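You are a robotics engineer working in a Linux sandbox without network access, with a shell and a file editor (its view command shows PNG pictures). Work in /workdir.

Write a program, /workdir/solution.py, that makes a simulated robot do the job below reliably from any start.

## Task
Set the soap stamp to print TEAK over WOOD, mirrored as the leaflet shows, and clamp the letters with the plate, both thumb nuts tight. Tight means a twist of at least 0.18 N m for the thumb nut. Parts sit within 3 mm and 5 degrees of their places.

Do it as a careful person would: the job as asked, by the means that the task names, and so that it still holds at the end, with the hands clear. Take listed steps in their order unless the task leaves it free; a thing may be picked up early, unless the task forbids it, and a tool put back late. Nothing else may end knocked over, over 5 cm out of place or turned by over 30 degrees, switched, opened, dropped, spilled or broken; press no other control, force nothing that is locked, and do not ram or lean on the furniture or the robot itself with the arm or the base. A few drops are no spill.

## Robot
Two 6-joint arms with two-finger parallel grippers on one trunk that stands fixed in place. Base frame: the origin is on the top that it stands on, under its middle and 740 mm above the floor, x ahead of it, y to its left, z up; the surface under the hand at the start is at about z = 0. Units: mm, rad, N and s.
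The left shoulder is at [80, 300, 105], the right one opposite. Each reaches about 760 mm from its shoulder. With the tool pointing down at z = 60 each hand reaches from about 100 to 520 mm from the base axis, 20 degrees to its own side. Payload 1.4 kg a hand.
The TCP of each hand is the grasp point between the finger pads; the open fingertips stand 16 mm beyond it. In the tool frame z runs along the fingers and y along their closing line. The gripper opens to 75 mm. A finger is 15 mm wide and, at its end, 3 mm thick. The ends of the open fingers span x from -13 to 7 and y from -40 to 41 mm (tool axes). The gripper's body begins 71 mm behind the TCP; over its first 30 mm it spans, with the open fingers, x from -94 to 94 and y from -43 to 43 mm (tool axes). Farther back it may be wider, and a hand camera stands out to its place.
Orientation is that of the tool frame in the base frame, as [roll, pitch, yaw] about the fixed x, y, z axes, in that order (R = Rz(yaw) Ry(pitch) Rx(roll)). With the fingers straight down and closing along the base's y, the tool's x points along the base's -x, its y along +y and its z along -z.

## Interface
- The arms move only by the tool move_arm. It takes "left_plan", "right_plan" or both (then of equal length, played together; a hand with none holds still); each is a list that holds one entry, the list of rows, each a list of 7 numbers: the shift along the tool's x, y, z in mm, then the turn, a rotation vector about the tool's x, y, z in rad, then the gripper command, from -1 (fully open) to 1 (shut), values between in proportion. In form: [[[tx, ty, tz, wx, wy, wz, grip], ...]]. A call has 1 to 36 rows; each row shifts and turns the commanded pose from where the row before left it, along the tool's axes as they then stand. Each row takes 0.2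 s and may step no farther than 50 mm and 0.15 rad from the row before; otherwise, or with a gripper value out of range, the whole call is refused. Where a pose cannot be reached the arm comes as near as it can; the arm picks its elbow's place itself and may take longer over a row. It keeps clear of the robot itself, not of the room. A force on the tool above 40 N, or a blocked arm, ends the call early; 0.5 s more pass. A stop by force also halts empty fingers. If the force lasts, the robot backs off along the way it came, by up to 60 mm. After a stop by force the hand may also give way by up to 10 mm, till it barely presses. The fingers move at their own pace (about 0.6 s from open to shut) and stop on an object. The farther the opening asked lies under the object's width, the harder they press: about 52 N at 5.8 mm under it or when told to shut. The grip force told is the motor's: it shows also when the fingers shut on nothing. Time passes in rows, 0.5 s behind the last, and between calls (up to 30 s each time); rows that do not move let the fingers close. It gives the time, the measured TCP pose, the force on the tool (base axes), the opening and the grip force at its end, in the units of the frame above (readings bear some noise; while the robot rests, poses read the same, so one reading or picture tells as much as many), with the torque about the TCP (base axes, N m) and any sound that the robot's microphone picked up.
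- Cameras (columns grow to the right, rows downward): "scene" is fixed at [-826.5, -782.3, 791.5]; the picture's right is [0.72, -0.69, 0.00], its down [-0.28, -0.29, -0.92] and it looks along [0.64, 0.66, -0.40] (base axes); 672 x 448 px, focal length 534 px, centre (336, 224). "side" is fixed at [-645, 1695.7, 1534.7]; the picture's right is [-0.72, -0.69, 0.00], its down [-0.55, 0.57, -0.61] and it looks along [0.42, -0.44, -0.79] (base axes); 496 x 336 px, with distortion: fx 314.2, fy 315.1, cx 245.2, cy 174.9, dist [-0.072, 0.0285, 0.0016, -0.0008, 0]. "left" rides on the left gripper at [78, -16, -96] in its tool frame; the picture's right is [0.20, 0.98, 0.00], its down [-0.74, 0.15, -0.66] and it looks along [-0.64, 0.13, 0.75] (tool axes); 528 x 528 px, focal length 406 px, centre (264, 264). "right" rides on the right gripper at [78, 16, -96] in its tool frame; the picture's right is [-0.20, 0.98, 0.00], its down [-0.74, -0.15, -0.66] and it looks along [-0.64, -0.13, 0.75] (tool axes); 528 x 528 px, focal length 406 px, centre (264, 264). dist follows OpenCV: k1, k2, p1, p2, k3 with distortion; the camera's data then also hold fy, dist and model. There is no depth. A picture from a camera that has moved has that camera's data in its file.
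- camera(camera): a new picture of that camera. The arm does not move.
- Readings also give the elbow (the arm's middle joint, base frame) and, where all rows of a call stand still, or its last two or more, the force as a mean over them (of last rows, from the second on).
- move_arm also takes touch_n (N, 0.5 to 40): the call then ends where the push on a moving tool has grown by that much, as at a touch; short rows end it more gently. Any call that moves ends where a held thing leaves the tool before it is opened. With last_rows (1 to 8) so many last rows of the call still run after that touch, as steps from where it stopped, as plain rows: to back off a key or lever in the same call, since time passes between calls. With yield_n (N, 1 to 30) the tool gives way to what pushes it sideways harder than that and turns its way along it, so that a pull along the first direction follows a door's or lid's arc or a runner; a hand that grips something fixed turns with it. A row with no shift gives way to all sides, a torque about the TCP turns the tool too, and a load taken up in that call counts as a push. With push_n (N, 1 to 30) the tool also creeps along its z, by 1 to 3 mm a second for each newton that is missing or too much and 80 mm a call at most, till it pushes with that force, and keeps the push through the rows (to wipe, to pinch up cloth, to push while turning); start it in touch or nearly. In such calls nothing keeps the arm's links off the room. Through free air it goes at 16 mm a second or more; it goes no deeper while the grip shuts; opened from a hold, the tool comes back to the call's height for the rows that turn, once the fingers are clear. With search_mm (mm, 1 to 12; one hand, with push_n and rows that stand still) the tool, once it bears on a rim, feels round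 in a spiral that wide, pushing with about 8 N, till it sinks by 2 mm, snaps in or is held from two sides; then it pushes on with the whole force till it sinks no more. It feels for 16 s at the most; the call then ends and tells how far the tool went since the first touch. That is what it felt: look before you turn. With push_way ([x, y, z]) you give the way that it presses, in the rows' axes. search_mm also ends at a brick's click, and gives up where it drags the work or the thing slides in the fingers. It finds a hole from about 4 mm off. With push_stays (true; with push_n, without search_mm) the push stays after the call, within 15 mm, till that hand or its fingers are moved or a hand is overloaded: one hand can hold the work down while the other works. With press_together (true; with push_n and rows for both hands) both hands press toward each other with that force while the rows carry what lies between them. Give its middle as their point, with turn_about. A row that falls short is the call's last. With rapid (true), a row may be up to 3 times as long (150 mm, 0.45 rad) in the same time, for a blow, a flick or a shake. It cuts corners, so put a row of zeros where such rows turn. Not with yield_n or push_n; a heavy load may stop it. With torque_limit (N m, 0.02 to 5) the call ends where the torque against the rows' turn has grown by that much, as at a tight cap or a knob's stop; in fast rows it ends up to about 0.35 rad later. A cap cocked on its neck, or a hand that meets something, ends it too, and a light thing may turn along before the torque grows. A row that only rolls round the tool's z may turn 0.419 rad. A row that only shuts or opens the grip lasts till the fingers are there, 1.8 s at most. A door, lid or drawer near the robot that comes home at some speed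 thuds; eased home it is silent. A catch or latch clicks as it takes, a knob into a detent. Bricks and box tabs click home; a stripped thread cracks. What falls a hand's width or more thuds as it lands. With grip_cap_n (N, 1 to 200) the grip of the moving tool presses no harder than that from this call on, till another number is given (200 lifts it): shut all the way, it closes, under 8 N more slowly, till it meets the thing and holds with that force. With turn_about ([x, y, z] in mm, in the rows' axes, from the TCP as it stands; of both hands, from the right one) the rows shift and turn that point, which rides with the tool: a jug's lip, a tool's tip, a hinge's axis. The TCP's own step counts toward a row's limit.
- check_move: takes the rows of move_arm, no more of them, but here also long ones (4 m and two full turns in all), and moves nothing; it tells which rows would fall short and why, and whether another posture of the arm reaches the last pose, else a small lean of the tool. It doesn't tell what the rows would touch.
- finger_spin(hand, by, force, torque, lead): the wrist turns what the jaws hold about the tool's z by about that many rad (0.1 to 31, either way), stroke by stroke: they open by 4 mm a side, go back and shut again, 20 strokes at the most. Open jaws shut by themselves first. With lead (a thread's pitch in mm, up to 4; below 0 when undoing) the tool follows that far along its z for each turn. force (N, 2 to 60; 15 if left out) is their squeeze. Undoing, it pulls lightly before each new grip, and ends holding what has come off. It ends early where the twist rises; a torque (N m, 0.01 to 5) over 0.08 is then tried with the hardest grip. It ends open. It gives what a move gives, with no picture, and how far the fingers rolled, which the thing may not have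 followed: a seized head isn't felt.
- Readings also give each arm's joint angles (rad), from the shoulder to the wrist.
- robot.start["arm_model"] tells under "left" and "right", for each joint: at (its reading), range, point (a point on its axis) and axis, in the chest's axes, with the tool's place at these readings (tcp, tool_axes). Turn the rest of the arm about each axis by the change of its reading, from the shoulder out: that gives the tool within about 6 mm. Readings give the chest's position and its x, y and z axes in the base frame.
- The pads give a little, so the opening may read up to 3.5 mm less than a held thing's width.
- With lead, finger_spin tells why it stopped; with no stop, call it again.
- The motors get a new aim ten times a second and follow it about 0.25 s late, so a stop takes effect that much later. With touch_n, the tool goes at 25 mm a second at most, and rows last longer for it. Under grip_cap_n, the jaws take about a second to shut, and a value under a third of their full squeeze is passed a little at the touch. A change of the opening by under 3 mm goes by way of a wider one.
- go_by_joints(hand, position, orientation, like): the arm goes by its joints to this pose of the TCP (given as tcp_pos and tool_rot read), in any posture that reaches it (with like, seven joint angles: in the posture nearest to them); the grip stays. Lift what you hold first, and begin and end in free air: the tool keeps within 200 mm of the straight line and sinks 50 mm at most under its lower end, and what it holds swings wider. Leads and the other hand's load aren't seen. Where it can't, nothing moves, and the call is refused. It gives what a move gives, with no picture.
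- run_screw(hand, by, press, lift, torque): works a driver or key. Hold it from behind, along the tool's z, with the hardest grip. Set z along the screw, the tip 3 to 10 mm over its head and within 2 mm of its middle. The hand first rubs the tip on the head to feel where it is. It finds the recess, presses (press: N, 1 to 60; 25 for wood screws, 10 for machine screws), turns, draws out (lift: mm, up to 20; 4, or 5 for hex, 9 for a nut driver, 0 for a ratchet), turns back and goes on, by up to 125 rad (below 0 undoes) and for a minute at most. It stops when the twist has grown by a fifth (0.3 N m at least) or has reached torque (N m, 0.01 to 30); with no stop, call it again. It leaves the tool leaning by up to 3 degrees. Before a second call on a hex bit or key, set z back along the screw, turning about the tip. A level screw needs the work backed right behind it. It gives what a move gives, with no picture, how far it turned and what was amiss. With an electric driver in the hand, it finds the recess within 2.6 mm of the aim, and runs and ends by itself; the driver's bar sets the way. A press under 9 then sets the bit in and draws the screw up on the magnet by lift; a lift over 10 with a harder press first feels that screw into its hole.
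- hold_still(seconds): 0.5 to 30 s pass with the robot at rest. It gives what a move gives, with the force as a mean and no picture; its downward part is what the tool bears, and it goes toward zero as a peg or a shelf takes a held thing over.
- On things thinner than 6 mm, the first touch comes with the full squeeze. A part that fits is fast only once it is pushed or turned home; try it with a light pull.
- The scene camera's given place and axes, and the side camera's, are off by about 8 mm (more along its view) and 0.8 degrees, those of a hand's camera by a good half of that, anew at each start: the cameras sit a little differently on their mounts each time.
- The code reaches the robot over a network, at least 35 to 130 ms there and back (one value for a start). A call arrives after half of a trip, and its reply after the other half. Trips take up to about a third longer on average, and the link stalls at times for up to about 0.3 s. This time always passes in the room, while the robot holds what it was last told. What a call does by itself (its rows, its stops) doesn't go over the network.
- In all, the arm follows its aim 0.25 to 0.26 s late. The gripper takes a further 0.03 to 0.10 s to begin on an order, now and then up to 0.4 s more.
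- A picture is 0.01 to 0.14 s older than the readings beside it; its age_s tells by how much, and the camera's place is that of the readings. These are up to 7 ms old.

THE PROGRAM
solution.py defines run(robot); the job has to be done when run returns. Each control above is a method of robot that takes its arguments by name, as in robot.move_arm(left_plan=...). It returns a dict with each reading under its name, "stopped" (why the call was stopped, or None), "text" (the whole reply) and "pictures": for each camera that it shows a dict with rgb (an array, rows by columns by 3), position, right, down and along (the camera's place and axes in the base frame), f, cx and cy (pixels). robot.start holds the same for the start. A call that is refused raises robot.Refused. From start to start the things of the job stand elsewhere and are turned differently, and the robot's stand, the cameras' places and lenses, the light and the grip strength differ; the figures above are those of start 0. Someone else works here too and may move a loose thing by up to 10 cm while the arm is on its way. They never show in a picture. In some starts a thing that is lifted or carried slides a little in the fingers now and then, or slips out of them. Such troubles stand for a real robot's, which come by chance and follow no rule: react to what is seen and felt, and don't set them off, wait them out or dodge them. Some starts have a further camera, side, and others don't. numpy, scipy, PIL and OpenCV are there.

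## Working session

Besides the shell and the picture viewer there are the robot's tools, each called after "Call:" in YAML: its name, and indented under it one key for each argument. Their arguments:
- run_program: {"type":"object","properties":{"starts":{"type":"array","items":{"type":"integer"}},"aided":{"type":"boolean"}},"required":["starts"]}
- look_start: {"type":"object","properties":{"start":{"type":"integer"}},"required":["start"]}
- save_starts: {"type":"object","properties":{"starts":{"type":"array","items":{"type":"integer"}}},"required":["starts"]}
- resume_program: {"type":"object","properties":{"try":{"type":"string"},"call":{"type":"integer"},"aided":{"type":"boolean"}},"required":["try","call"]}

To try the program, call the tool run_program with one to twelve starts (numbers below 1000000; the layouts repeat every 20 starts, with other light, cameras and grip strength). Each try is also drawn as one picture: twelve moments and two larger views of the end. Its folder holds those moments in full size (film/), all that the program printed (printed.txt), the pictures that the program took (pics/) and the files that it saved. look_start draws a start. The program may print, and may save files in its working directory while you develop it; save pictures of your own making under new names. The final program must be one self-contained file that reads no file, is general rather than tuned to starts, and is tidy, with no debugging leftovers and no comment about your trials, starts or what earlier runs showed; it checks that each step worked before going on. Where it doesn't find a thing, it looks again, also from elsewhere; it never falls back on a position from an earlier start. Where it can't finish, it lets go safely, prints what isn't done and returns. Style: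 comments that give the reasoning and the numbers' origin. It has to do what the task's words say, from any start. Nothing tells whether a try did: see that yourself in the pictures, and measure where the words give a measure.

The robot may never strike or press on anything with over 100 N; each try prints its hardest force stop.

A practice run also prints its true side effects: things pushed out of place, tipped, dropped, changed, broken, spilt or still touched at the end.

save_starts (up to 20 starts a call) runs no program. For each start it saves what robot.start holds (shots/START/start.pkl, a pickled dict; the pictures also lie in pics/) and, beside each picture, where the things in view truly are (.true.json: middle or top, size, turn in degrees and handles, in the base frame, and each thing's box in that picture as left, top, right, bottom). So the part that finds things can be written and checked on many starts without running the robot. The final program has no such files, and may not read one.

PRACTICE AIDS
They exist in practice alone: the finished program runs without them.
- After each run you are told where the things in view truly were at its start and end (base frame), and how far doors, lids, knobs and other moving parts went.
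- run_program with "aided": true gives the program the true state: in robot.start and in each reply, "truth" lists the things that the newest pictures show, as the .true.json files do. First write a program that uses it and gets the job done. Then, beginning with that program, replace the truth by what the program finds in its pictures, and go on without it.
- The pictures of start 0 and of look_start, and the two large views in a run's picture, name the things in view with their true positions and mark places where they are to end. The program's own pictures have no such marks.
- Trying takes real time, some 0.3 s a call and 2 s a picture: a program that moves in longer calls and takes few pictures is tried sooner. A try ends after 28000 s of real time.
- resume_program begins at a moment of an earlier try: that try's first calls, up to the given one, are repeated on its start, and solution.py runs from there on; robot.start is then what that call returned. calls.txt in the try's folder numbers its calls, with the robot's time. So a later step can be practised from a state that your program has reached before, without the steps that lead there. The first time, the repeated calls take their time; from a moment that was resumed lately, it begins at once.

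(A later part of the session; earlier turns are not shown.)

```bash
cd /workdir && cat src/e_finding.py src/f_bench.py
```

```text
# ----------------------------------------------------------------------------------------------
# Finding the parts in pictures
# ----------------------------------------------------------------------------------------------

# Halfway between the hue of each material and that of the nearest other one (wood, or the board).
HUE_LIMIT = {"blue": 0.09, "steel": -0.035, "brass": 0.09, "red": 0.2}

# The raised letters as they read on the blocks, that is mirrored: strokes 1.8 mm wide. N, I and L
# lie on the board as well and must not be mistaken for the others.
STROKES = {
    "T": [[(-5.5, 5.5), (5.5, 5.5)], [(0, 5.5), (0, -5.5)]],
    "E": [[(-5, 5.5), (4.3, 5.5), (4.3, -5.5), (-5, -5.5)], [(4.3, 0), (-3, 0)]],
    "A": [[(-5.3, -5.5), (0, 5.5), (5.3, -5.5)], [(-3, -1.4), (3, -1.4)]],
    "K": [[(4.2, 5.5), (4.2, -5.5)], [(-4.5, 5.5), (3.8, 0), (-4.5, -5.5)]],
    "W": [[(-5.7, 5.5), (-3, -5.5), (0, 2), (3, -5.5), (5.7, 5.5)]],
    "O": [[(-2.3, 5.4), (2.3, 5.4), (5.3, 2.3), (5.3, -2.3), (2.3, -5.4), (-2.3, -5.4), (-5.3, -2.3),
           (-5.3, 2.3), (-2.3, 5.4)]],
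    "D": [[(4.2, 5.5), (4.2, -5.5), (-1, -5.5), (-5.2, -2.3), (-5.2, 2.3), (-1, 5.5), (4.2, 5.5)]],
    "N": [[(-4.6, 5.5), (-4.6, -5.5), (4.6, 5.5), (4.6, -5.5)]],
    "I": [[(0, 5.5), (0, -5.5)]],
    "L": [[(3.7, 5.5), (3.7, -5.5), (-4.3, -5.5)]]}
LETTERS = "".join(STROKES)
SURE = 0.13     # a letter counts as read where its correlation leads by this much; wrong ones reach 0.1


def resting_turns(*families):
    return [[turn(yaw * DEG * Z) @ turn(np.array(tip) * DEG) for yaw in yaws] for tip, yaws in families]


# A block stands, lies on a flat side, or lies on its foot's flange with the head lower. A nut lies
# flat, leans on something, or stands on its rim.
RESTING = {
    BLOCK: resting_turns(((0, 0, 0), range(0, 180, 15)), ((0, 90, 0), range(0, 360, 15)),
                         ((96, 0, 0), range(0, 360, 15))),
    NUT: resting_turns(((0, 0, 0), [0]), *[((tip, 0, 0), range(0, 360, 30)) for tip in (20, 40, 60)],
                       ((90, 0, 0), range(0, 180, 20)))}


def evidence_of(shot, colour, view):
    """1 where a pixel has that colour, -1 where it hasn't, 0 where something covers it."""
    return np.float32(np.clip((shot.channel(colour) - HUE_LIMIT[colour]) / 0.03, -1, 1) * view)


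def search_flat(shots, shape, height, middle, extent):
    """Likely frames, best first, of the holder or the plate with its top face at that height."""
    cell = 3.0
    steps = np.arange(-extent - 120, extent + 120, cell)
    grid = np.stack([*np.meshgrid(middle[0] + steps, middle[1] + steps), np.full((len(steps),) * 2, height)], -1)
    total = np.zeros(grid.shape[:2], np.float32)
    for shot in shots:
        pixels = np.float32(shot.pixel_of(grid))
        near = np.linalg.norm(grid - shot.camera[:3, 3], axis=-1) < 520
        total += near * cv2.remap(evidence_of(shot, shape.colour, shot.open_view()), pixels[..., 0], pixels[..., 1],
                                  cv2.INTER_LINEAR)
    total = np.clip(total, -1, 1)
    kernel_grid = np.stack(np.meshgrid(*[np.arange(-40, 41) * cell] * 2), -1)
    half, top = shape.corners.max(0)[:2], shape.corners[:, 2].max()
    found = []
    for yaw in np.arange(0, 180, 4) * DEG:
        outside = (np.abs(kernel_grid @ turn(yaw * Z)[:2, :2]) - half).max(-1)
        kernel = np.float32(np.where(outside < 0, 1, -0.7 * (outside > 3) * (outside < 18)))
        _, score, _, (column, row) = cv2.minMaxLoc(cv2.matchTemplate(total, kernel, cv2.TM_CCORR))
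        found.append((score / (outside < 0).sum(), lying_flat(*grid[row + 40, column + 40] - top * Z, yaw)))
    return sorted(found, key=lambda entry: -entry[0])


def read_letter(shot, frame, view):
    """How well each letter, at each quarter turn, matches the block's top face (correlation)."""
    ray = unit(inverse(frame)[:3, 3] - BODY_TOP * Z)
    steps = np.arange(-32, 33) / 4
    face = np.stack([*np.meshgrid(steps, steps), np.full((len(steps),) * 2, BODY_TOP)], -1)
    pixels = np.float32(shot.project(frame, face))
    inner = slice(5, -5)
    if ray[2] < 0.3 or shot.look_up(view, pixels[inner, inner].reshape(-1, 2)).mean() < 0.97:
        return np.zeros((len(LETTERS), 4))
    seen = cv2.remap(shot.rgb[..., :2].sum(2), pixels[..., 0], pixels[..., 1], cv2.INTER_LINEAR)
    seen = np.log(seen + 20)
    # A raised stroke hides a strip of the face behind it, and a far one is blurred.
    hidden = -ray[:2] / ray[2] * (LETTER_TOP - 0.3 - BODY_TOP)
    blur = 4 * frame[2, 3] / shot.focal * 0.9
    scores = np.zeros((len(LETTERS), 4))
    for (index, letter), quarter in itertools.product(enumerate(LETTERS), range(4)):
        drawn = np.full(seen.shape, 255, np.uint8)
        for stroke, share in itertools.product(STROKES[letter], np.linspace(0, 1, 2 + int(norm(hidden)))):
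            corners = np.array(stroke) @ turn(quarter * np.pi / 2 * Z)[:2, :2].T + share * hidden
            cv2.polylines(drawn, [np.int32((corners * 4 + 32) * 16)], False, 0, 6, shift=4)
        drawn = cv2.GaussianBlur(np.float32(drawn), (0, 0), blur)[inner, inner]
        scores[index, quarter] = cv2.matchTemplate(seen[2:-2, 2:-2], drawn, cv2.TM_CCOEFF_NORMED).max()
    return scores


class Sighting:
    """A block or a nut as one picture shows it. Its frame is in the base frame."""

    def __init__(self, shot, shape, fit, view):
        self.shape, self.share, self.frame = shape, fit.share, shot.camera @ fit.frame
        self.distance = norm(apply(fit.frame, shape.middle))
        self.in_view = shot.look_up(view, shot.project(fit.frame, shape.edges[:, :3])).mean()
        self.letter, self.legible, self.crosswise = None, 0.0, False
        if shape is BLOCK:
            scores = read_letter(shot, fit.frame, view)
            best, second = np.argsort(-scores.max(1))[:2]
            if scores[best].max() > 0.55:
                self.letter, self.legible = LETTERS[best], scores[best].max() - scores[second].max()
                # The letter's top points along the foot. O looks the same at every quarter turn.
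                self.crosswise = scores[best, 1::2].max() > scores[best, ::2].max() + 0.08
                self.frame = self.frame @ pose(rotation=turn(np.pi * Z * scores[best, ::2].argmax()))
            self.share += 0.25 * max(0, scores[:, ::2].max() - 0.5) - 0.3 * self.crosswise
        self.middle = apply(self.frame, shape.middle)
        self.worth = self.share * self.in_view ** 2 / self.distance


def silhouette_matches(shot, shape, evidence, pixel, ground_at):
    """For each way of resting, the frame whose silhouette covers most of the colour near this pixel."""
    ground = ground_at(shot.point_at(pixel, BOARD_TOP + 12))
    scale = min(1.0, 1.2 * apply(inverse(shot.camera), shot.point_at(pixel, ground + 12))[2] / shot.focal)
    to_patch = np.c_[scale * np.eye(2), 60 - scale * pixel]
    patch = cv2.warpAffine(evidence, to_patch, (120, 120))
    if shape is BLOCK:      # the dark letter is a part of it
        patch = cv2.morphologyEx(patch, cv2.MORPH_CLOSE, np.ones((5, 5), np.uint8))
    else:                   # only the dark bore tells which way a nut leans
        red = np.log(cv2.warpAffine(shot.rgb[..., 0], to_patch, (120, 120), borderValue=255) + 10)
        square = np.ones((11, 11), np.uint8)
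        inside = cv2.erode(cv2.morphologyEx(patch, cv2.MORPH_CLOSE, square), square) > 0
        patch[inside & (cv2.morphologyEx(red, cv2.MORPH_BLACKHAT, square) > 0.4)] = -1
    results = []
    for family in RESTING[shape]:
        tried = []
        for rotation in family:
            height = ground - ((shape.corners - shape.middle) @ rotation[2]).min()
            frame = pose(shot.point_at(pixel, height) - rotation @ shape.middle, rotation)
            drawn = np.zeros((76, 76), np.float32)
            parts = [(solid, 1) for solid in shape.solids]
            if shape is NUT and apply(inverse(frame), shot.camera[:3, 3])[2] > 60:
                parts.append((shape.edges[shape.edges[:, 12] == RIM, :3], -2))
            for solid, value in parts:
                corners = (shot.project(shot.seen_from_here(frame), solid) - pixel) * scale + 38
                cv2.fillConvexPoly(drawn, cv2.convexHull(np.int32(corners * 16)), value, shift=4)
            _, score, _, place = cv2.minMaxLoc(cv2.matchTemplate(patch, drawn, cv2.TM_CCORR))
            moved = shot.point_at(pixel + (np.array(place) - 22) / scale, height) - shot.point_at(pixel, height)
            tried.append((score, score / max(np.abs(drawn).sum(), 1), shifted(frame, moved)))
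        results.append(max(tried, key=lambda entry: entry[0]))
    return sorted(results, key=lambda entry: -entry[0])


def fit_resting(shot, shape, frame, view):
    """Fits a part that rests on something: its height and tilt are known better than its place."""
    to_base = np.kron(np.eye(2), frame[:3, :3])
    tilt_spread = 0.15 if shape is NUT and frame[2, 2] < 0.99 else 0.03
    trust = to_base.T @ weights(5, 5, 2.5, tilt_spread, tilt_spread, 0.15) @ to_base
    guess = shot.seen_from_here(frame)
    return fit_shape(shot, shape, guess, trust, 8 if guess[2, 3] > 170 else 14, view, restarts=2)


def find_parts(shot, shape, view, ground_at):
    """All blocks, or all nuts, that the picture shows within 420 mm."""
    evidence = evidence_of(shot, shape.colour, view)
    sightings = []
    for _ in range(14):
        depth = cv2.distanceTransform(np.uint8(cv2.GaussianBlur(evidence, (0, 0), 1) > 0.3), cv2.DIST_L2, 3)
        _, radius, _, pixel = cv2.minMaxLoc(depth)
        if radius < 3:
            break
        pixel = np.array(pixel, float)
        distance = norm(shot.point_at(pixel, BOARD_TOP + 12) - shot.camera[:3, 3])
        done = cv2.circle(shot.blank(), tuple(pixel.astype(int)), int(radius + 3), 1, -1)
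        if distance < 420 and radius * distance / shot.focal > 2.5:
            matches = silhouette_matches(shot, shape, evidence, pixel, ground_at)
            guesses = [(score, frame) for score, filled, frame in matches
                       if filled > 0.25 and score > 0.8 * matches[0][0]]
            if shape is BLOCK:      # the flanges hardly show in a silhouette
                guesses += [(score, frame @ pose(rotation=turn(np.pi / 2 * Z)))
                            for score, frame in guesses if frame[2, 2] > 0.9]
            fits = [(score, fit_resting(shot, shape, frame, view))
                    for score, frame in guesses]
            seen = [(score, fit, Sighting(shot, shape, fit, view)) for score, fit in fits if fit.share > 0.35]
            if seen:
                _, fit, best = max(seen, key=lambda entry: entry[2].share + entry[0] / matches[0][0]
                                   + 0.15 * (entry[2].frame[2, 2] > 0.98))
                sightings.append(best)
                done |= cv2.dilate(shot.paint(shot.blank(), fit.frame, shape.solids), np.ones((5, 5), np.uint8))
        evidence[done > 0] = np.minimum(evidence[done > 0], 0)
    return sightings
# ----------------------------------------------------------------------------------------------
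# What is known to lie on the bench
# ----------------------------------------------------------------------------------------------

def hand_points(opening):
    """Points all over the hand (tool frame), each with the room that it needs in a fourth column.

    The room grows away from the fingertips, since the hand's tilt is only known to 2 degrees or so.
    """
    points = []
    sections = FINGER_SECTIONS[::-1]
    for z in (16, 13, 9, 5, 0, -6, -13, -21, -32, -45, -58):
        far, near, thick = (np.interp(z, sections[:, 0], sections[:, i]) for i in (1, 2, 3))
        points += [(x, sign * (opening / 2 + outwards), z, (16 - z) / 30) for sign in (-1, 1)
                   for x in np.linspace(far, near, 4 if z > -10 else 5) for outwards in (0, thick)]
    points += [(x, y, -71, 4) for x in np.linspace(-94, 94, 13) for y in np.linspace(-43, 43, 6)]
    points += [(x, y, z, 6) for x in (-94, -47, 0, 47, 98) for y in (-43, 0, 43) for z in (-101, -135)]
    points += [(-WRIST_TO_TCP[0], 0, z, 45) for z in (-140, -180, -220)]
    return np.array(points)


class Thing:
    """A block, a nut or the plate."""

    def __init__(self, shape, frame):
        self.shape, self.frame, self.worth = shape, frame, 0.0
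        self.letter, self.legible = None, 0.0
        self.in_place = False       # put where it is to end
        self.looks = []             # poses of the tool from which it was looked at closely
        self.bad_grips = []         # poses of the tool in which it could not be taken

    @property
    def middle(self):
        return apply(self.frame, self.shape.middle)

    @property
    def upright(self):
        return self.frame[2, 2] > 0.97

    def absorb(self, sighting, newest_counts=False):
        """Takes over what a picture shows, where that is better than what was known."""
        frame = sighting.frame
        if self.shape is BLOCK and sighting.legible < min(self.legible, SURE) and frame[:3, 1] @ self.frame[:3, 1] < 0:
            frame = frame @ pose(rotation=turn(np.pi * Z))      # keep what was read of the letter's top
        if newest_counts or sighting.worth > 0.9 * self.worth:
            self.frame, self.worth = frame, sighting.worth
        if sighting.legible > self.legible or newest_counts and sighting.legible > SURE:
            self.letter, self.legible = sighting.letter, sighting.legible
            if sighting.frame[:3, 1] @ self.frame[:3, 1] < 0:
                self.frame = self.frame @ pose(rotation=turn(np.pi * Z))


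class Bench:
    """The fixtures, placed by the holder's frame, and the loose things among them."""

    def __init__(self):
        self.holder, self.things = None, []
        self.fixtures = [(pose(30 * Z), (56, 56, 70)), (pose((-15, 0, 300)), (45, 35, 300))]       # the mast
        self.fixtures += [(pose(base * (1, 1, 0)), (50, 50, 90)) for base in BASE.values()]
        self.cells = np.array([(x, y, 20.0) for x in range(80, 720, 30) for y in range(-540, 541, 30)])
        self.searched = np.zeros(len(self.cells), bool)
        self.last_loss = np.array([350.0, 0, 0])        # a search spreads from here

    def search_anew(self, around=None):
        self.searched[:] = False
        self.last_loss = self.last_loss if around is None else around
        for thing in self.things:
            thing.looks = thing.looks[-1:]

    def set_holder(self, frame):
        self.holder = frame
        self.leaflet = frame @ pose((0, LEAFLET_Y, -HOLDER_TOP), turn(-LEAFLET_LEAN * X))
        length, depth, height = HOLDER_SIZE
        slope = LEAFLET_HEIGHT / np.cos(LEAFLET_LEAN)
        self.fixtures[4:] = [
            (frame @ pose((0, BOARD_Y, -HOLDER_TOP)), (BOARD_SIZE[0] / 2, BOARD_SIZE[1] / 2, BOARD_TOP)),
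            (frame @ pose(-height * Z), (length / 2, depth / 2, height)),
            (frame @ pose(-height * Z), (length / 2 + 12, 22, 7)), (frame @ pose(-height * Z), (52, depth / 2 + 12, 7)),
            (self.leaflet @ pose((0, 35, slope / 2)), (LEAFLET_WIDTH / 2 + 6, 40, slope / 2 + 6)),
            (frame @ pose((0, LEAFLET_Y + 125, 0)), (LEAFLET_WIDTH / 2 + 6, 75, 110))]
        for side in (-1, 1):
            self.fixtures += [(frame @ pose(side * STUD_X * X), (3, 3, STUD_TOP)),
                              (frame @ pose((side * RESTS_X, RESTS_Y, -HOLDER_TOP)), (6, 46, RESTS_TOP))]

    def ground_at(self, point):
        """Height of what a thing would rest on there."""
        for plate in self.all(PLATE):
            if (np.abs(apply(inverse(plate.frame), point)[:2]) < PLATE.corners.max(0)[:2] - 4).all():
                return plate.frame[2, 3] + PLATE_SIZE[2]
        x, y, _ = apply(inverse(self.holder), point)
        if abs(x) < HOLDER_SIZE[0] / 2 - 4 and abs(y) < HOLDER_SIZE[1] / 2 - 4:
            return HOLDER_TOP
        return BOARD_TOP if self.inside_board(point) > 0 else 0.0

    def inside_board(self, point):
        return (np.array(BOARD_SIZE) / 2 - np.abs(apply(inverse(self.holder), point)[:2] - (0, BOARD_Y))).min()

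    def all(self, shape):
        return [thing for thing in self.things if thing.shape is shape]

    def loose(self, shape):
        return [thing for thing in self.all(shape) if not thing.in_place]

    def obstacles(self, ignoring=None):
        """Returns a function that gives the least room left round points of four columns."""
        boxes = list(self.fixtures)
        for thing in self.things:
            if thing is not ignoring:
                solids = thing.shape.solids if thing.shape is BLOCK else [thing.shape.corners]
                boxes += [(thing.frame @ pose((s.max(0) + s.min(0)) / 2), np.ptp(s, axis=0) / 2 + 0.3) for s in solids]
        into = np.array([inverse(frame)[:3] for frame, _ in boxes])
        halves = np.array([half for _, half in boxes], float)

        def room(points):
            middle = points[:, :3].mean(0)
            extent = np.linalg.norm(points[:, :3] - middle, axis=1).max() + points[:, 3].max() + 30
            near = (np.abs(into[..., :3] @ middle + into[..., 3]) - halves).max(1) < extent
            beyond = np.abs(into[near, :, :3] @ points[:, :3].T + into[near, :, 3:]) - halves[near, :, None]
            distance = np.linalg.norm(np.maximum(beyond, 0), axis=1) + np.minimum(beyond.max(1), 0)
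            return (np.minimum(distance.min(0, initial=np.inf), points[:, 2]) - points[:, 3]).min()

        return room

    def behind_leaflet(self, eye, points):
        eye, points = apply(inverse(self.leaflet), eye), apply(inverse(self.leaflet), np.atleast_2d(points))
        crossing = eye + (points - eye) * eye[1] / np.minimum(eye[1] - points[:, 1:2], -1e-6)
        return (points[:, 1] > -5) & (np.abs(crossing[:, 0]) < LEAFLET_WIDTH / 2 + 15)

    def take_in(self, shot, view, target=None):
        """Brings the things up to date with a picture. Returns the target's sighting, if any."""
        eye, found = shot.camera[:3, 3], None
        for shape in (BLOCK, NUT):
            unseen = self.loose(shape)
            placed = [thing for thing in self.all(shape) if thing.in_place]
            covered = shot.blank()
            for thing in placed:
                shot.paint(covered, shot.seen_from_here(thing.frame), [(shape.corners - shape.middle) * 1.3 + shape.middle])
            for sighting in sorted(find_parts(shot, shape, view & (covered == 0), self.ground_at), key=lambda s: -s.worth):
                if (self.behind_leaflet(eye, sighting.middle)[0]
                        or any(norm(thing.middle - sighting.middle) < 20 for thing in placed)):
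                    continue
                thing = min(unseen, key=lambda t: norm(t.middle - sighting.middle), default=None)
                # Errors of the camera's pose grow with the distance; so did those of the earlier sighting.
                if thing is None or norm(thing.middle - sighting.middle) > 14 + 0.04 * sighting.distance:
                    crowded = any(norm(t.middle - sighting.middle) < 16 for t in self.all(shape))
                    if sighting.share < 0.6 or sighting.in_view < 0.6 or crowded:
                        continue
                    thing = Thing(shape, sighting.frame)
                    self.things.append(thing)
                else:
                    unseen.remove(thing)
                trusted = thing is target and sighting.share > 0.55
                thing.absorb(sighting, trusted)
                found = sighting if trusted else found
            self.forget_missing(shot, view, unseen)
        clear = cv2.erode(np.uint8(view), np.ones((31, 31), np.uint8), borderValue=0)
        self.searched |= ((shot.look_up(clear, shot.pixel_of(self.cells)) > 0)
                          & (np.linalg.norm(self.cells - eye, axis=1) < 370))
        return found

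    def forget_missing(self, shot, view, things):
        """Drops things whose place is in plain view and shows nothing of their colour."""
        for thing in things:
            frame = shot.seen_from_here(thing.frame)
            place = shot.paint(shot.blank(), frame, thing.shape.solids) > 0
            whole = shot.look_up(view, shot.project(frame, thing.shape.edges[:, :3])).mean() > 0.85
            if whole and place.any() and norm(frame[:3, 3]) < 340:
                if (shot.channel(thing.shape.colour, shot.rgb[place]) > HUE_LIMIT[thing.shape.colour]).mean() < 0.08:
                    self.things.remove(thing)
                    if thing.legible > SURE or thing.shape is NUT:
                        self.search_anew(thing.middle)

    def free_spots(self, ignoring):
        """Places seen to be empty, flat, and off the board's edge."""
        room = self.obstacles(ignoring)
        spots = [np.r_[cell[:2], self.ground_at(cell)] for cell in self.cells[self.cells[:, 0] < 480]
                 if abs(self.inside_board(cell)) > 24]
        ring = np.c_[np.vstack([(0, 0), polygon(0, 0, 16, 6), polygon(0, 0, 32, 14)]), np.full(21, 6), np.zeros(21)]
        return [spot for spot in spots if spot[2] <= BOARD_TOP and room(ring + np.r_[spot, 0]) > 2.5]
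```

```bash
cd /workdir && cat src/g_arm.py src/h_plan.py
```

```text
# ----------------------------------------------------------------------------------------------
# An arm
# ----------------------------------------------------------------------------------------------

TRAVEL_HEIGHT = 72.0        # for the lowest point in the hand: the set letters reach up to 53 mm
SAFE_MARGIN = 0.035         # rad from a joint's limit; the commanded pose is known to about 0.01


class Setback(Exception):
    """A step went wrong, but can be begun anew."""


class Arm:
    """Poses are true ones, as well as the calibration knows them, unless they are called readings."""

    def __init__(self, robot, side, bench):
        self.robot, self.side, self.bench = robot, side, bench
        self.errors = np.zeros(12)          # offsets of the joints, then a nudge of the tool
        self.hand, self.white = inverse(MOUNT[side]), np.ones(3)
        self.order = -1.0                   # the gripper's command
        self.held, self.grip = None, None   # the thing in the hand, and the tool's pose in its frame
        self.take_readings(robot.start)
        self.aim = self.reading             # the commanded pose, as a reading

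    def take_readings(self, reply):
        position, angles = reply[self.side + "_tcp_pos"], reply[self.side + "_tool_rot"]
        self.reading = pose(position, Rotation.from_euler("xyz", angles).as_matrix())
        self.width = reply[self.side + "_width"]
        self.force, self.torque = np.array(reply[self.side + "_ft_force"]), np.array(reply[self.side + "_torque"])

    def tool_at(self, joints, errors=None):
        errors = self.errors if errors is None else errors
        return nudged(forward(self.side, joints + errors[:6]), errors[6:])

    def joints_for(self, tools):
        return backward(self.side, tools @ inverse(nudged(np.eye(4), self.errors[6:]))) - self.errors[:6]

    @property
    def joints(self):
        return backward(self.side, self.reading)

    @property
    def tool(self):
        return self.tool_at(self.joints)

    def margin(self, tools):
        joints = self.joints_for(tools)
        return np.nan_to_num(np.minimum(joints - LOWEST, HIGHEST - joints).min(-1), nan=-1.0)

    def outline(self, opening=None):
        """The points of the hand and of what it holds, in the tool's frame."""
        points = hand_points(self.width if opening is None else opening)
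        if self.held is None:
            return points
        load = apply(inverse(self.grip), np.vstack([self.held.shape.corners, self.held.shape.edges[::5, :3]]))
        return np.vstack([points, np.c_[load, np.zeros(len(load))]])

    # Pictures

    def shoot(self):
        shot = Shot(self.robot.camera(camera=self.side)["pictures"][self.side], self.side, self.width, self.white)
        self.reading = shot.reading @ inverse(MOUNT[self.side])
        self.place_camera(shot)
        return shot

    def place_camera(self, shot):
        shot.hand = self.hand
        shot.joints = backward(self.side, shot.reading @ inverse(MOUNT[self.side]))
        shot.camera = self.tool_at(shot.joints) @ inverse(self.hand)

    # Moves

    def send(self, rows, **options):
        """Plays rows, 36 to a call. Returns the last reply; its "stopped" tells of an early end."""
        for start in range(0, len(rows), 36):
            part = rows[start:start + 36]
            reply = self.robot.move_arm(**{self.side + "_plan": [[[float(v) for v in row] for row in part]]}, **options)
            self.take_readings(reply)
            for row in part:
                self.aim = nudged(self.aim, np.array(row[:6], float))
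            # After a stop, or where the arm has found its own way, the command is where the tool is.
            lag = difference(self.aim, self.reading)
            if reply["stopped"] or "push_n" in options or norm(lag[:3]) > 12 or norm(lag[3:]) > 0.06:
                self.aim = self.reading
            if reply["stopped"]:
                break
        return reply

    def rows_through(self, readings, pace):
        """Rows from the commanded pose through these poses, slower at both ends. Pace is in mm a row."""
        poses = [self.aim, *readings]
        steps = [difference(a, b) for a, b in zip(poses, poses[1:])]
        lengths = np.r_[0, np.cumsum([max(norm(s[:3]), 300 * norm(s[3:]), 1e-6) for s in steps])]
        marks = [0.0]
        while marks[-1] < lengths[-1]:
            marks.append(marks[-1] + min(pace, 6 + 0.7 * marks[-1], 4 + 0.45 * (lengths[-1] - marks[-1])))
        rows, here = [], self.aim
        for mark in np.array(marks[1:]) * lengths[-1] / marks[-1]:
            i = min(np.searchsorted(lengths, mark, side="right"), len(steps)) - 1
            there = nudged(poses[i], steps[i] * (mark - lengths[i]) / (lengths[i + 1] - lengths[i]))
            rows.append([*difference(here, there), self.order])
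            here = there
        return rows

    def glide(self, *tools, pace=12.0, **options):
        """A short move in straight lines. The command keeps its present lead over the soft joints."""
        if self.margin(np.array(tools)).min() < 0:
            raise Setback("that pose is out of reach")
        lead, twist = self.aim[:3, 3] - self.reading[:3, 3], self.aim[:3, :3] @ self.reading[:3, :3].T
        if norm(lead) > 5:      # that is no lag, but the push on something
            lead, twist = 0, np.eye(3)
        readings = [forward(self.side, self.joints_for(tool)) for tool in tools]
        rows = self.rows_through([pose(r[:3, 3] + lead, twist @ r[:3, :3]) for r in readings], pace)
        reply = self.send(rows + [[0] * 6 + [self.order]], **options)
        if reply["stopped"] and not options:
            raise Setback(reply["stopped"])
        return reply

    def set_opening(self, opening):
        self.order = float(np.clip(1 - opening / (FULL_OPENING / 2), -1, 1))
        self.send([[0] * 6 + [self.order]])

    def raised(self, joints, points, height=TRAVEL_HEIGHT):
        """Joint angles step by step up to that height: straight up, or else from the shoulder."""
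        way = [joints]
        while len(way) < 40:
            tool = self.tool_at(way[-1])
            lacking = height - (apply(tool, points[:, :3])[:, 2] - points[:, 3]).min()
            if lacking < 1:
                break
            higher = shifted(tool, min(lacking, 8) * Z)
            way.append(self.joints_for(higher) if self.margin(higher) > SAFE_MARGIN else way[-1] - (0, 0.015, 0, 0, 0, 0))
        return way

    def route(self, goal, opening=None):
        """Joint angles up, over and down to the goal that keep off all known things, or None."""
        points, room = self.outline(opening), self.bench.obstacles(self.held)
        # Within a few millimetres sideways there is no need to go up first.
        height = TRAVEL_HEIGHT if norm((goal - self.tool)[:2, 3]) > 45 or norm(difference(self.tool, goal)[3:]) > 0.3 else 0
        up, down = self.raised(self.joints, points, height), self.raised(self.joints_for(goal), points, height)[::-1]

        def room_at(joints):
            return room(np.c_[apply(self.tool_at(joints), points[:, :3]), points[:, 3]])

        def drawn_in(joints, radius):
            middle = backward(self.side, pose(BASE[self.side] + (radius, 0, 50), DOWN))
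            return np.r_[joints[0], middle[1:5], joints[5]]

        if any(room_at(joints) < min(1.0, room_at(end) - 1) for way, end in ((up, up[0]), (down, down[-1])) for joints in way):
            return None
        needed = min(10, room_at(up[-1]) - 1, room_at(down[0]) - 1)
        detours = [[]] + [[drawn_in(joints, radius) for joints in ends] for radius in (300, 230, 150)
                          for ends in ([down[0]], [up[-1]], [up[-1], down[0]])]
        for detour in detours:
            corners, over = [up[-1], *detour, down[0]], []
            for a, b in zip(corners, corners[1:]):
                over += [self.raised(joints, points)[-1]
                         for joints in np.linspace(a, b, 2 + int(np.abs(b - a).max() / 0.05))[1:]]
            if all(room_at(joints) > needed for joints in over):
                return up[1:] + over + down[1:]
        return None

    def travel(self, goal):
        way = self.route(goal) if self.margin(goal) > 0 else None
        if way is None:
            raise Setback("there is no free way")
        rows = self.rows_through([forward(self.side, joints) for joints in way], 42.0 if self.held is None else 30.0)
        reply = self.send(rows + [[0] * 6 + [self.order]] * 2)
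        if reply["stopped"]:
            raise Setback(reply["stopped"])

    def facing(self, azimuth, radius, height):
        """Fingers down at a place round the arm's base; the azimuth counts towards the other arm."""
        swing = turn(HANDED[self.side] * azimuth * DEG * Z)
        return pose(BASE[self.side] * (1, 1, 0) + swing @ (radius, 0, height), swing @ DOWN)

    def park(self):
        """Out of the other arm's way, and clear of the work."""
        goal = self.facing(-15, 220, 150)
        if norm(self.tool[:3, 3] - goal[:3, 3]) > 40:
            self.travel(goal)
# ----------------------------------------------------------------------------------------------
# Choosing grips, places to change the grip, and points of view
# ----------------------------------------------------------------------------------------------

PAD = np.array([-1.5, 0.0, 11.0])       # middle of the part of the pads that grips, in the tool's frame
STRAIGHT = 18.0                         # mm that the hand comes straight along its fingers


class Grips:
    """The ways to hold a shape: poses of the tool in its frame, and how much each is disliked."""

    def __init__(self, yaws, pitches, asides, height, width, corners):
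        self.width, self.opening = width, width + 13
        choices = np.array(list(itertools.product(yaws, pitches, asides)), float)
        self.pitch = choices[:, 1] * DEG
        self.dislike = np.abs(choices[:, 1]) / 40 + np.abs(choices[:, 2]) / 10
        self.corners = corners
        self.poses = np.array([pose(turn(yaw * DEG * Z) @ (aside, 0, height), turn(yaw * DEG * Z) @ turn(pitch * DEG * Y) @ DOWN)
                               @ pose(-PAD) for yaw, pitch, aside in choices])
        self.setting_down = np.array([self.leaning(grip) for grip in self.poses])

    def leaning(self, grip):
        """The tool's pose, over a spot, that sets the part upright on it.

        Tilted by over 40 degrees the hand's body would meet the ground. So the part may be let go
        on an edge of its sole, leaning by up to 16 degrees; it would topple only at 25.
        """
        axis = np.cross(grip[:3, 2], -Z)
        lean = turn(unit(axis) * np.clip(np.arccos(np.clip(-grip[2, 2], -1, 1)) - 38 * DEG, 0, 16 * DEG))
        return pose(-(self.corners @ lean[2]).min() * Z, lean) @ grip


# The tips go 12 mm down a block, and 9 mm down a nut's wheel, across two of its flats.
GRIPS = {BLOCK: Grips(range(0, 360, 90), [0] + [sign * pitch for sign in (-1, 1) for pitch in (8, 16, 24, 34, 44, 50, 56, 70, 84, 96, 110)],
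                      (0, -3, 3, -5.5, 5.5), BODY_TOP - 7, BODY, BLOCK.corners),
         NUT: Grips(range(15, 360, 30), [0] + [sign * pitch for sign in (-1, 1) for pitch in (8, 16, 28, 40, 52)],
                    (0,), NUT_HEIGHT - 4, 2 * NUT_RADIUS * np.cos(15 * DEG), NUT.corners)}


def strain(arm, tools, ways):
    """Cost of coming near the joints' limits at these poses, or on the way in; infinite beyond them.

    Each of the ways makes the poses on the way from the poses at its end.
    """
    margin = np.min([arm.margin(tools)] + [arm.margin(way(tools)) for way in ways], axis=0)
    return np.where(margin > SAFE_MARGIN, 8 * np.maximum(0.2 - margin, 0), np.inf)


def drawn_back(tools):
    return tools @ pose(-STRAIGHT * Z)


def moved_by(offset):
    return lambda tools: pose(offset) @ tools


def crowding(room, points, tool, ways, needed=1.2):
    """Cost of the hand's coming near other things at this pose or on the way in."""
    least = np.inf
    for there in [tool] + [way(tool) for way in ways]:
        least = min(least, room(np.c_[apply(there, points[:, :3]), points[:, 3]]))
        if least < needed:
            return np.inf
    return 0.4 * max(0, 5 - least)


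class Goal:
    """Where a part is to end: frames that are as good as one another, and the way in to them."""

    def __init__(self, frames, ways, opening, steepest):
        self.frames, self.ways, self.opening, self.steepest = frames, ways, opening, steepest

    def costs(self, arm, room, grips):
        """For each of these grips, the cost of the best frame and which one that is."""
        points = hand_points(self.opening)
        tools = np.array(self.frames)[:, None] @ grips
        costs = strain(arm, tools, self.ways) + np.where(-grips[:, 2, 2] > np.cos(self.steepest), 0, np.inf)
        best = costs.argmin(0)
        costs = costs.min(0)
        for i in np.flatnonzero(np.isfinite(costs)):
            costs[i] += crowding(room, points, tools[best[i], i], self.ways)
        return costs, best


class Planner:
    """Plans one carry of a thing: to its goal, or to a spot from which that is nearer."""

    CHANGE = 3.0        # the cost of setting a thing down and taking it anew

    def __init__(self, arms, bench, thing, goal):
        self.arms, self.bench, self.thing, self.goal = arms, bench, thing, goal
        self.grips, self.room = GRIPS[thing.shape], bench.obstacles(thing)
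        self.points = hand_points(self.grips.opening)
        self.finals = {arm: goal.costs(arm, self.room, self.grips.poses)[0] + self.grips.dislike for arm in arms}

    def pick_costs(self, arm, frame):
        tools = frame @ self.grips.poses
        costs = strain(arm, tools, [drawn_back]) + 0.5 * (1 + tools[:, 2, 2]) + np.where(tools[:, 2, 2] < -0.5, 0, np.inf)
        for i in np.flatnonzero(np.isfinite(costs)):
            costs[i] += crowding(self.room, self.points, tools[i], [drawn_back])
        for side, bad in self.thing.bad_grips:
            alike = np.einsum("nij,ij->n", tools[:, :3, :3], bad[:3, :3]) > 2.9
            costs += 2.5 * alike * (side == arm.side and norm(bad[:3, 3] - frame[:3, 3]) < 50)
        return costs

    def choose_grip(self):
        """Returns the arm, its grip and whether that reaches the goal; None where no hand can take the thing."""
        picks = {arm: self.pick_costs(arm, self.thing.frame) for arm in self.arms}
        cost, arm, index = min(((picks[arm][i] + self.finals[arm][i], arm, i) for arm in self.arms
                                for i in [np.argmin(picks[arm] + self.finals[arm])]), key=lambda entry: entry[0])
        direct = True
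        if cost > self.CHANGE:
            choices = [(arm, i, picks[arm][i] + self.grips.dislike[i]) for arm in self.arms
                       for i in self.varied(picks[arm] + self.grips.dislike)]
            relay = self.choose_spot([(arm, self.grips.poses[i], cost) for arm, i, cost in choices])
            if relay is not None and relay[0] + self.CHANGE < cost:
                cost, (arm, index, _), direct = relay[0], choices[relay[1]], False
        return (arm, self.grips.poses[index], direct) if np.isfinite(cost) else None

    def varied(self, costs):
        """The grip of least cost for each turn of the tool."""
        groups = costs.reshape(-1, len(costs) // len(np.unique(self.grips.poses[:, :3, :3].round(3), axis=0)))
        return [row * groups.shape[1] + groups[row].argmin() for row in np.argsort(groups.min(1))[:40]
                if np.isfinite(groups[row].min())]

    def choose_spot(self, holds):
        """For holds of (arm, grip, cost so far): the best total cost, which hold, and the tool's pose."""
        spots = np.array([pose(spot, turn(yaw * DEG * Z)) for spot in self.bench.free_spots(self.thing)
                          for yaw in range(0, 360, 15 if self.thing.shape is BLOCK else 20)])
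        onward = [(arm, i) for arm in self.arms for i in self.varied(self.finals[arm])[:6]]
        if not onward or not holds:
            return None
        after = np.array([strain(arm, spots @ self.grips.poses[i], [drawn_back]) + self.finals[arm][i] for arm, i in onward])
        # Where the goal can't be reached from a spot, a spot near one from which it can is the next best.
        good = spots[np.isfinite(after.min(0)), :3, 3][::7]
        remote = np.linalg.norm(spots[:, None, :3, 3] - good, axis=-1).min(1, initial=900)
        rest = np.minimum(after.min(0), 3 * self.CHANGE + remote / 50)
        detour = np.linalg.norm(spots[:, :3, 3] - self.goal.frames[0][:3, 3], axis=1) / 400
        options = []
        for number, (arm, grip, cost) in enumerate(holds):
            ways = [(self.grips.leaning(grip), rest)] if grip[2, 2] < -0.5 else []
            if not self.thing.upright:      # it may also be laid down again as it lay, in a better place
                lying = pose(rotation=self.thing.frame[:3, :3])
                lying[2, 3] = -(self.thing.shape.corners @ lying[2, :3]).min()
                ways.append((lying @ grip, None))
            for over_spot, still in ways:
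                tools = spots @ over_spot
                if still is None:
                    still = 8 * self.CHANGE + remote / 50 + self.standing_up(arm, spots @ lying)
                total = cost + strain(arm, tools, [drawn_back, moved_by(15 * Z)]) + still + detour
                options += [(total[i], number, i, tools[i], still is rest) for i in np.argsort(total)[:60] if np.isfinite(total[i])]
        best = None
        for total, number, i, tool, upright in sorted(options, key=lambda option: option[0])[:400]:
            if best is not None and total > best[0]:
                break
            total += crowding(self.room, self.points, tool, [drawn_back, moved_by(15 * Z)])
            if upright and np.isfinite(total + after[:, i].min()):
                total += crowding(self.room, self.points, spots[i] @ self.grips.poses[onward[after[:, i].argmin()][1]], [drawn_back])
            if np.isfinite(total) and (best is None or total < best[0]):
                best = total, number, tool
        return best

    def standing_up(self, arm, frames):
        """Strain of the best slanting grip on a lying thing at each of these frames."""
        slanting = [grip for grip in self.grips.poses[np.isclose(np.abs(self.grips.pitch), 50 * DEG)][::3]
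                    if (frames[0] @ grip)[2, 2] < -0.68]
        return np.min([strain(arm, frames @ grip, [drawn_back]) for grip in slanting] or [0 * frames[:, 0, 0]], axis=0)


# Poses of the tool that have the origin in view, a little under the fingertips in the picture.
VIEWS = {side: np.array([
    pose(rotation=turn(yaw * DEG * Z) @ turn(-tilt * DEG * Y) @ turn(lean * DEG * X) @ DOWN)
    @ pose(-MOUNT[side][:3, 3] - distance * np.array([-np.sin(24 * DEG), 0, np.cos(24 * DEG)]))
    for yaw in range(0, 360, 15) for tilt in (-30, -15, 0, 15, 30, 45) for lean in (-20, 0, 20)
    for distance in (200, 235, 280, 340)]) for side in HANDED}


def choose_view(arms, bench, point, normal=Z, earlier=(), steepness=1.0):
    """An arm and a pose for a look at a point: close, facing the normal, unlike the earlier poses."""
    options = []
    for arm in arms:
        tools = pose(point) @ VIEWS[arm.side]
        rays = (tools @ inverse(arm.hand))[:, :3, 3] - point
        costs = (strain(arm, tools, []) + np.linalg.norm(rays, axis=1) / 100 + 4 * steepness * (1 - unit(rays) @ normal)
                 + np.where(tools[:, 2, 3] > TRAVEL_HEIGHT + 18, 0, np.inf))
        for other in earlier:
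            costs += 3 * np.exp(2.5 * (np.einsum("nij,ij->n", tools[:, :3, :3], other[:3, :3]) - 3))
        options += [(costs[i], arm, tools[i]) for i in np.argsort(costs)[:150] if np.isfinite(costs[i])]
    room, points = bench.obstacles(), hand_points(FULL_OPENING)
    for _, arm, tool in sorted(options, key=lambda option: option[0]):
        if (room(np.c_[apply(tool, points[:, :3]), points[:, 3]]) > 18
                and not bench.behind_leaflet((tool @ inverse(arm.hand))[:3, 3], point)[0]):
            return arm, tool
    return None, None
```

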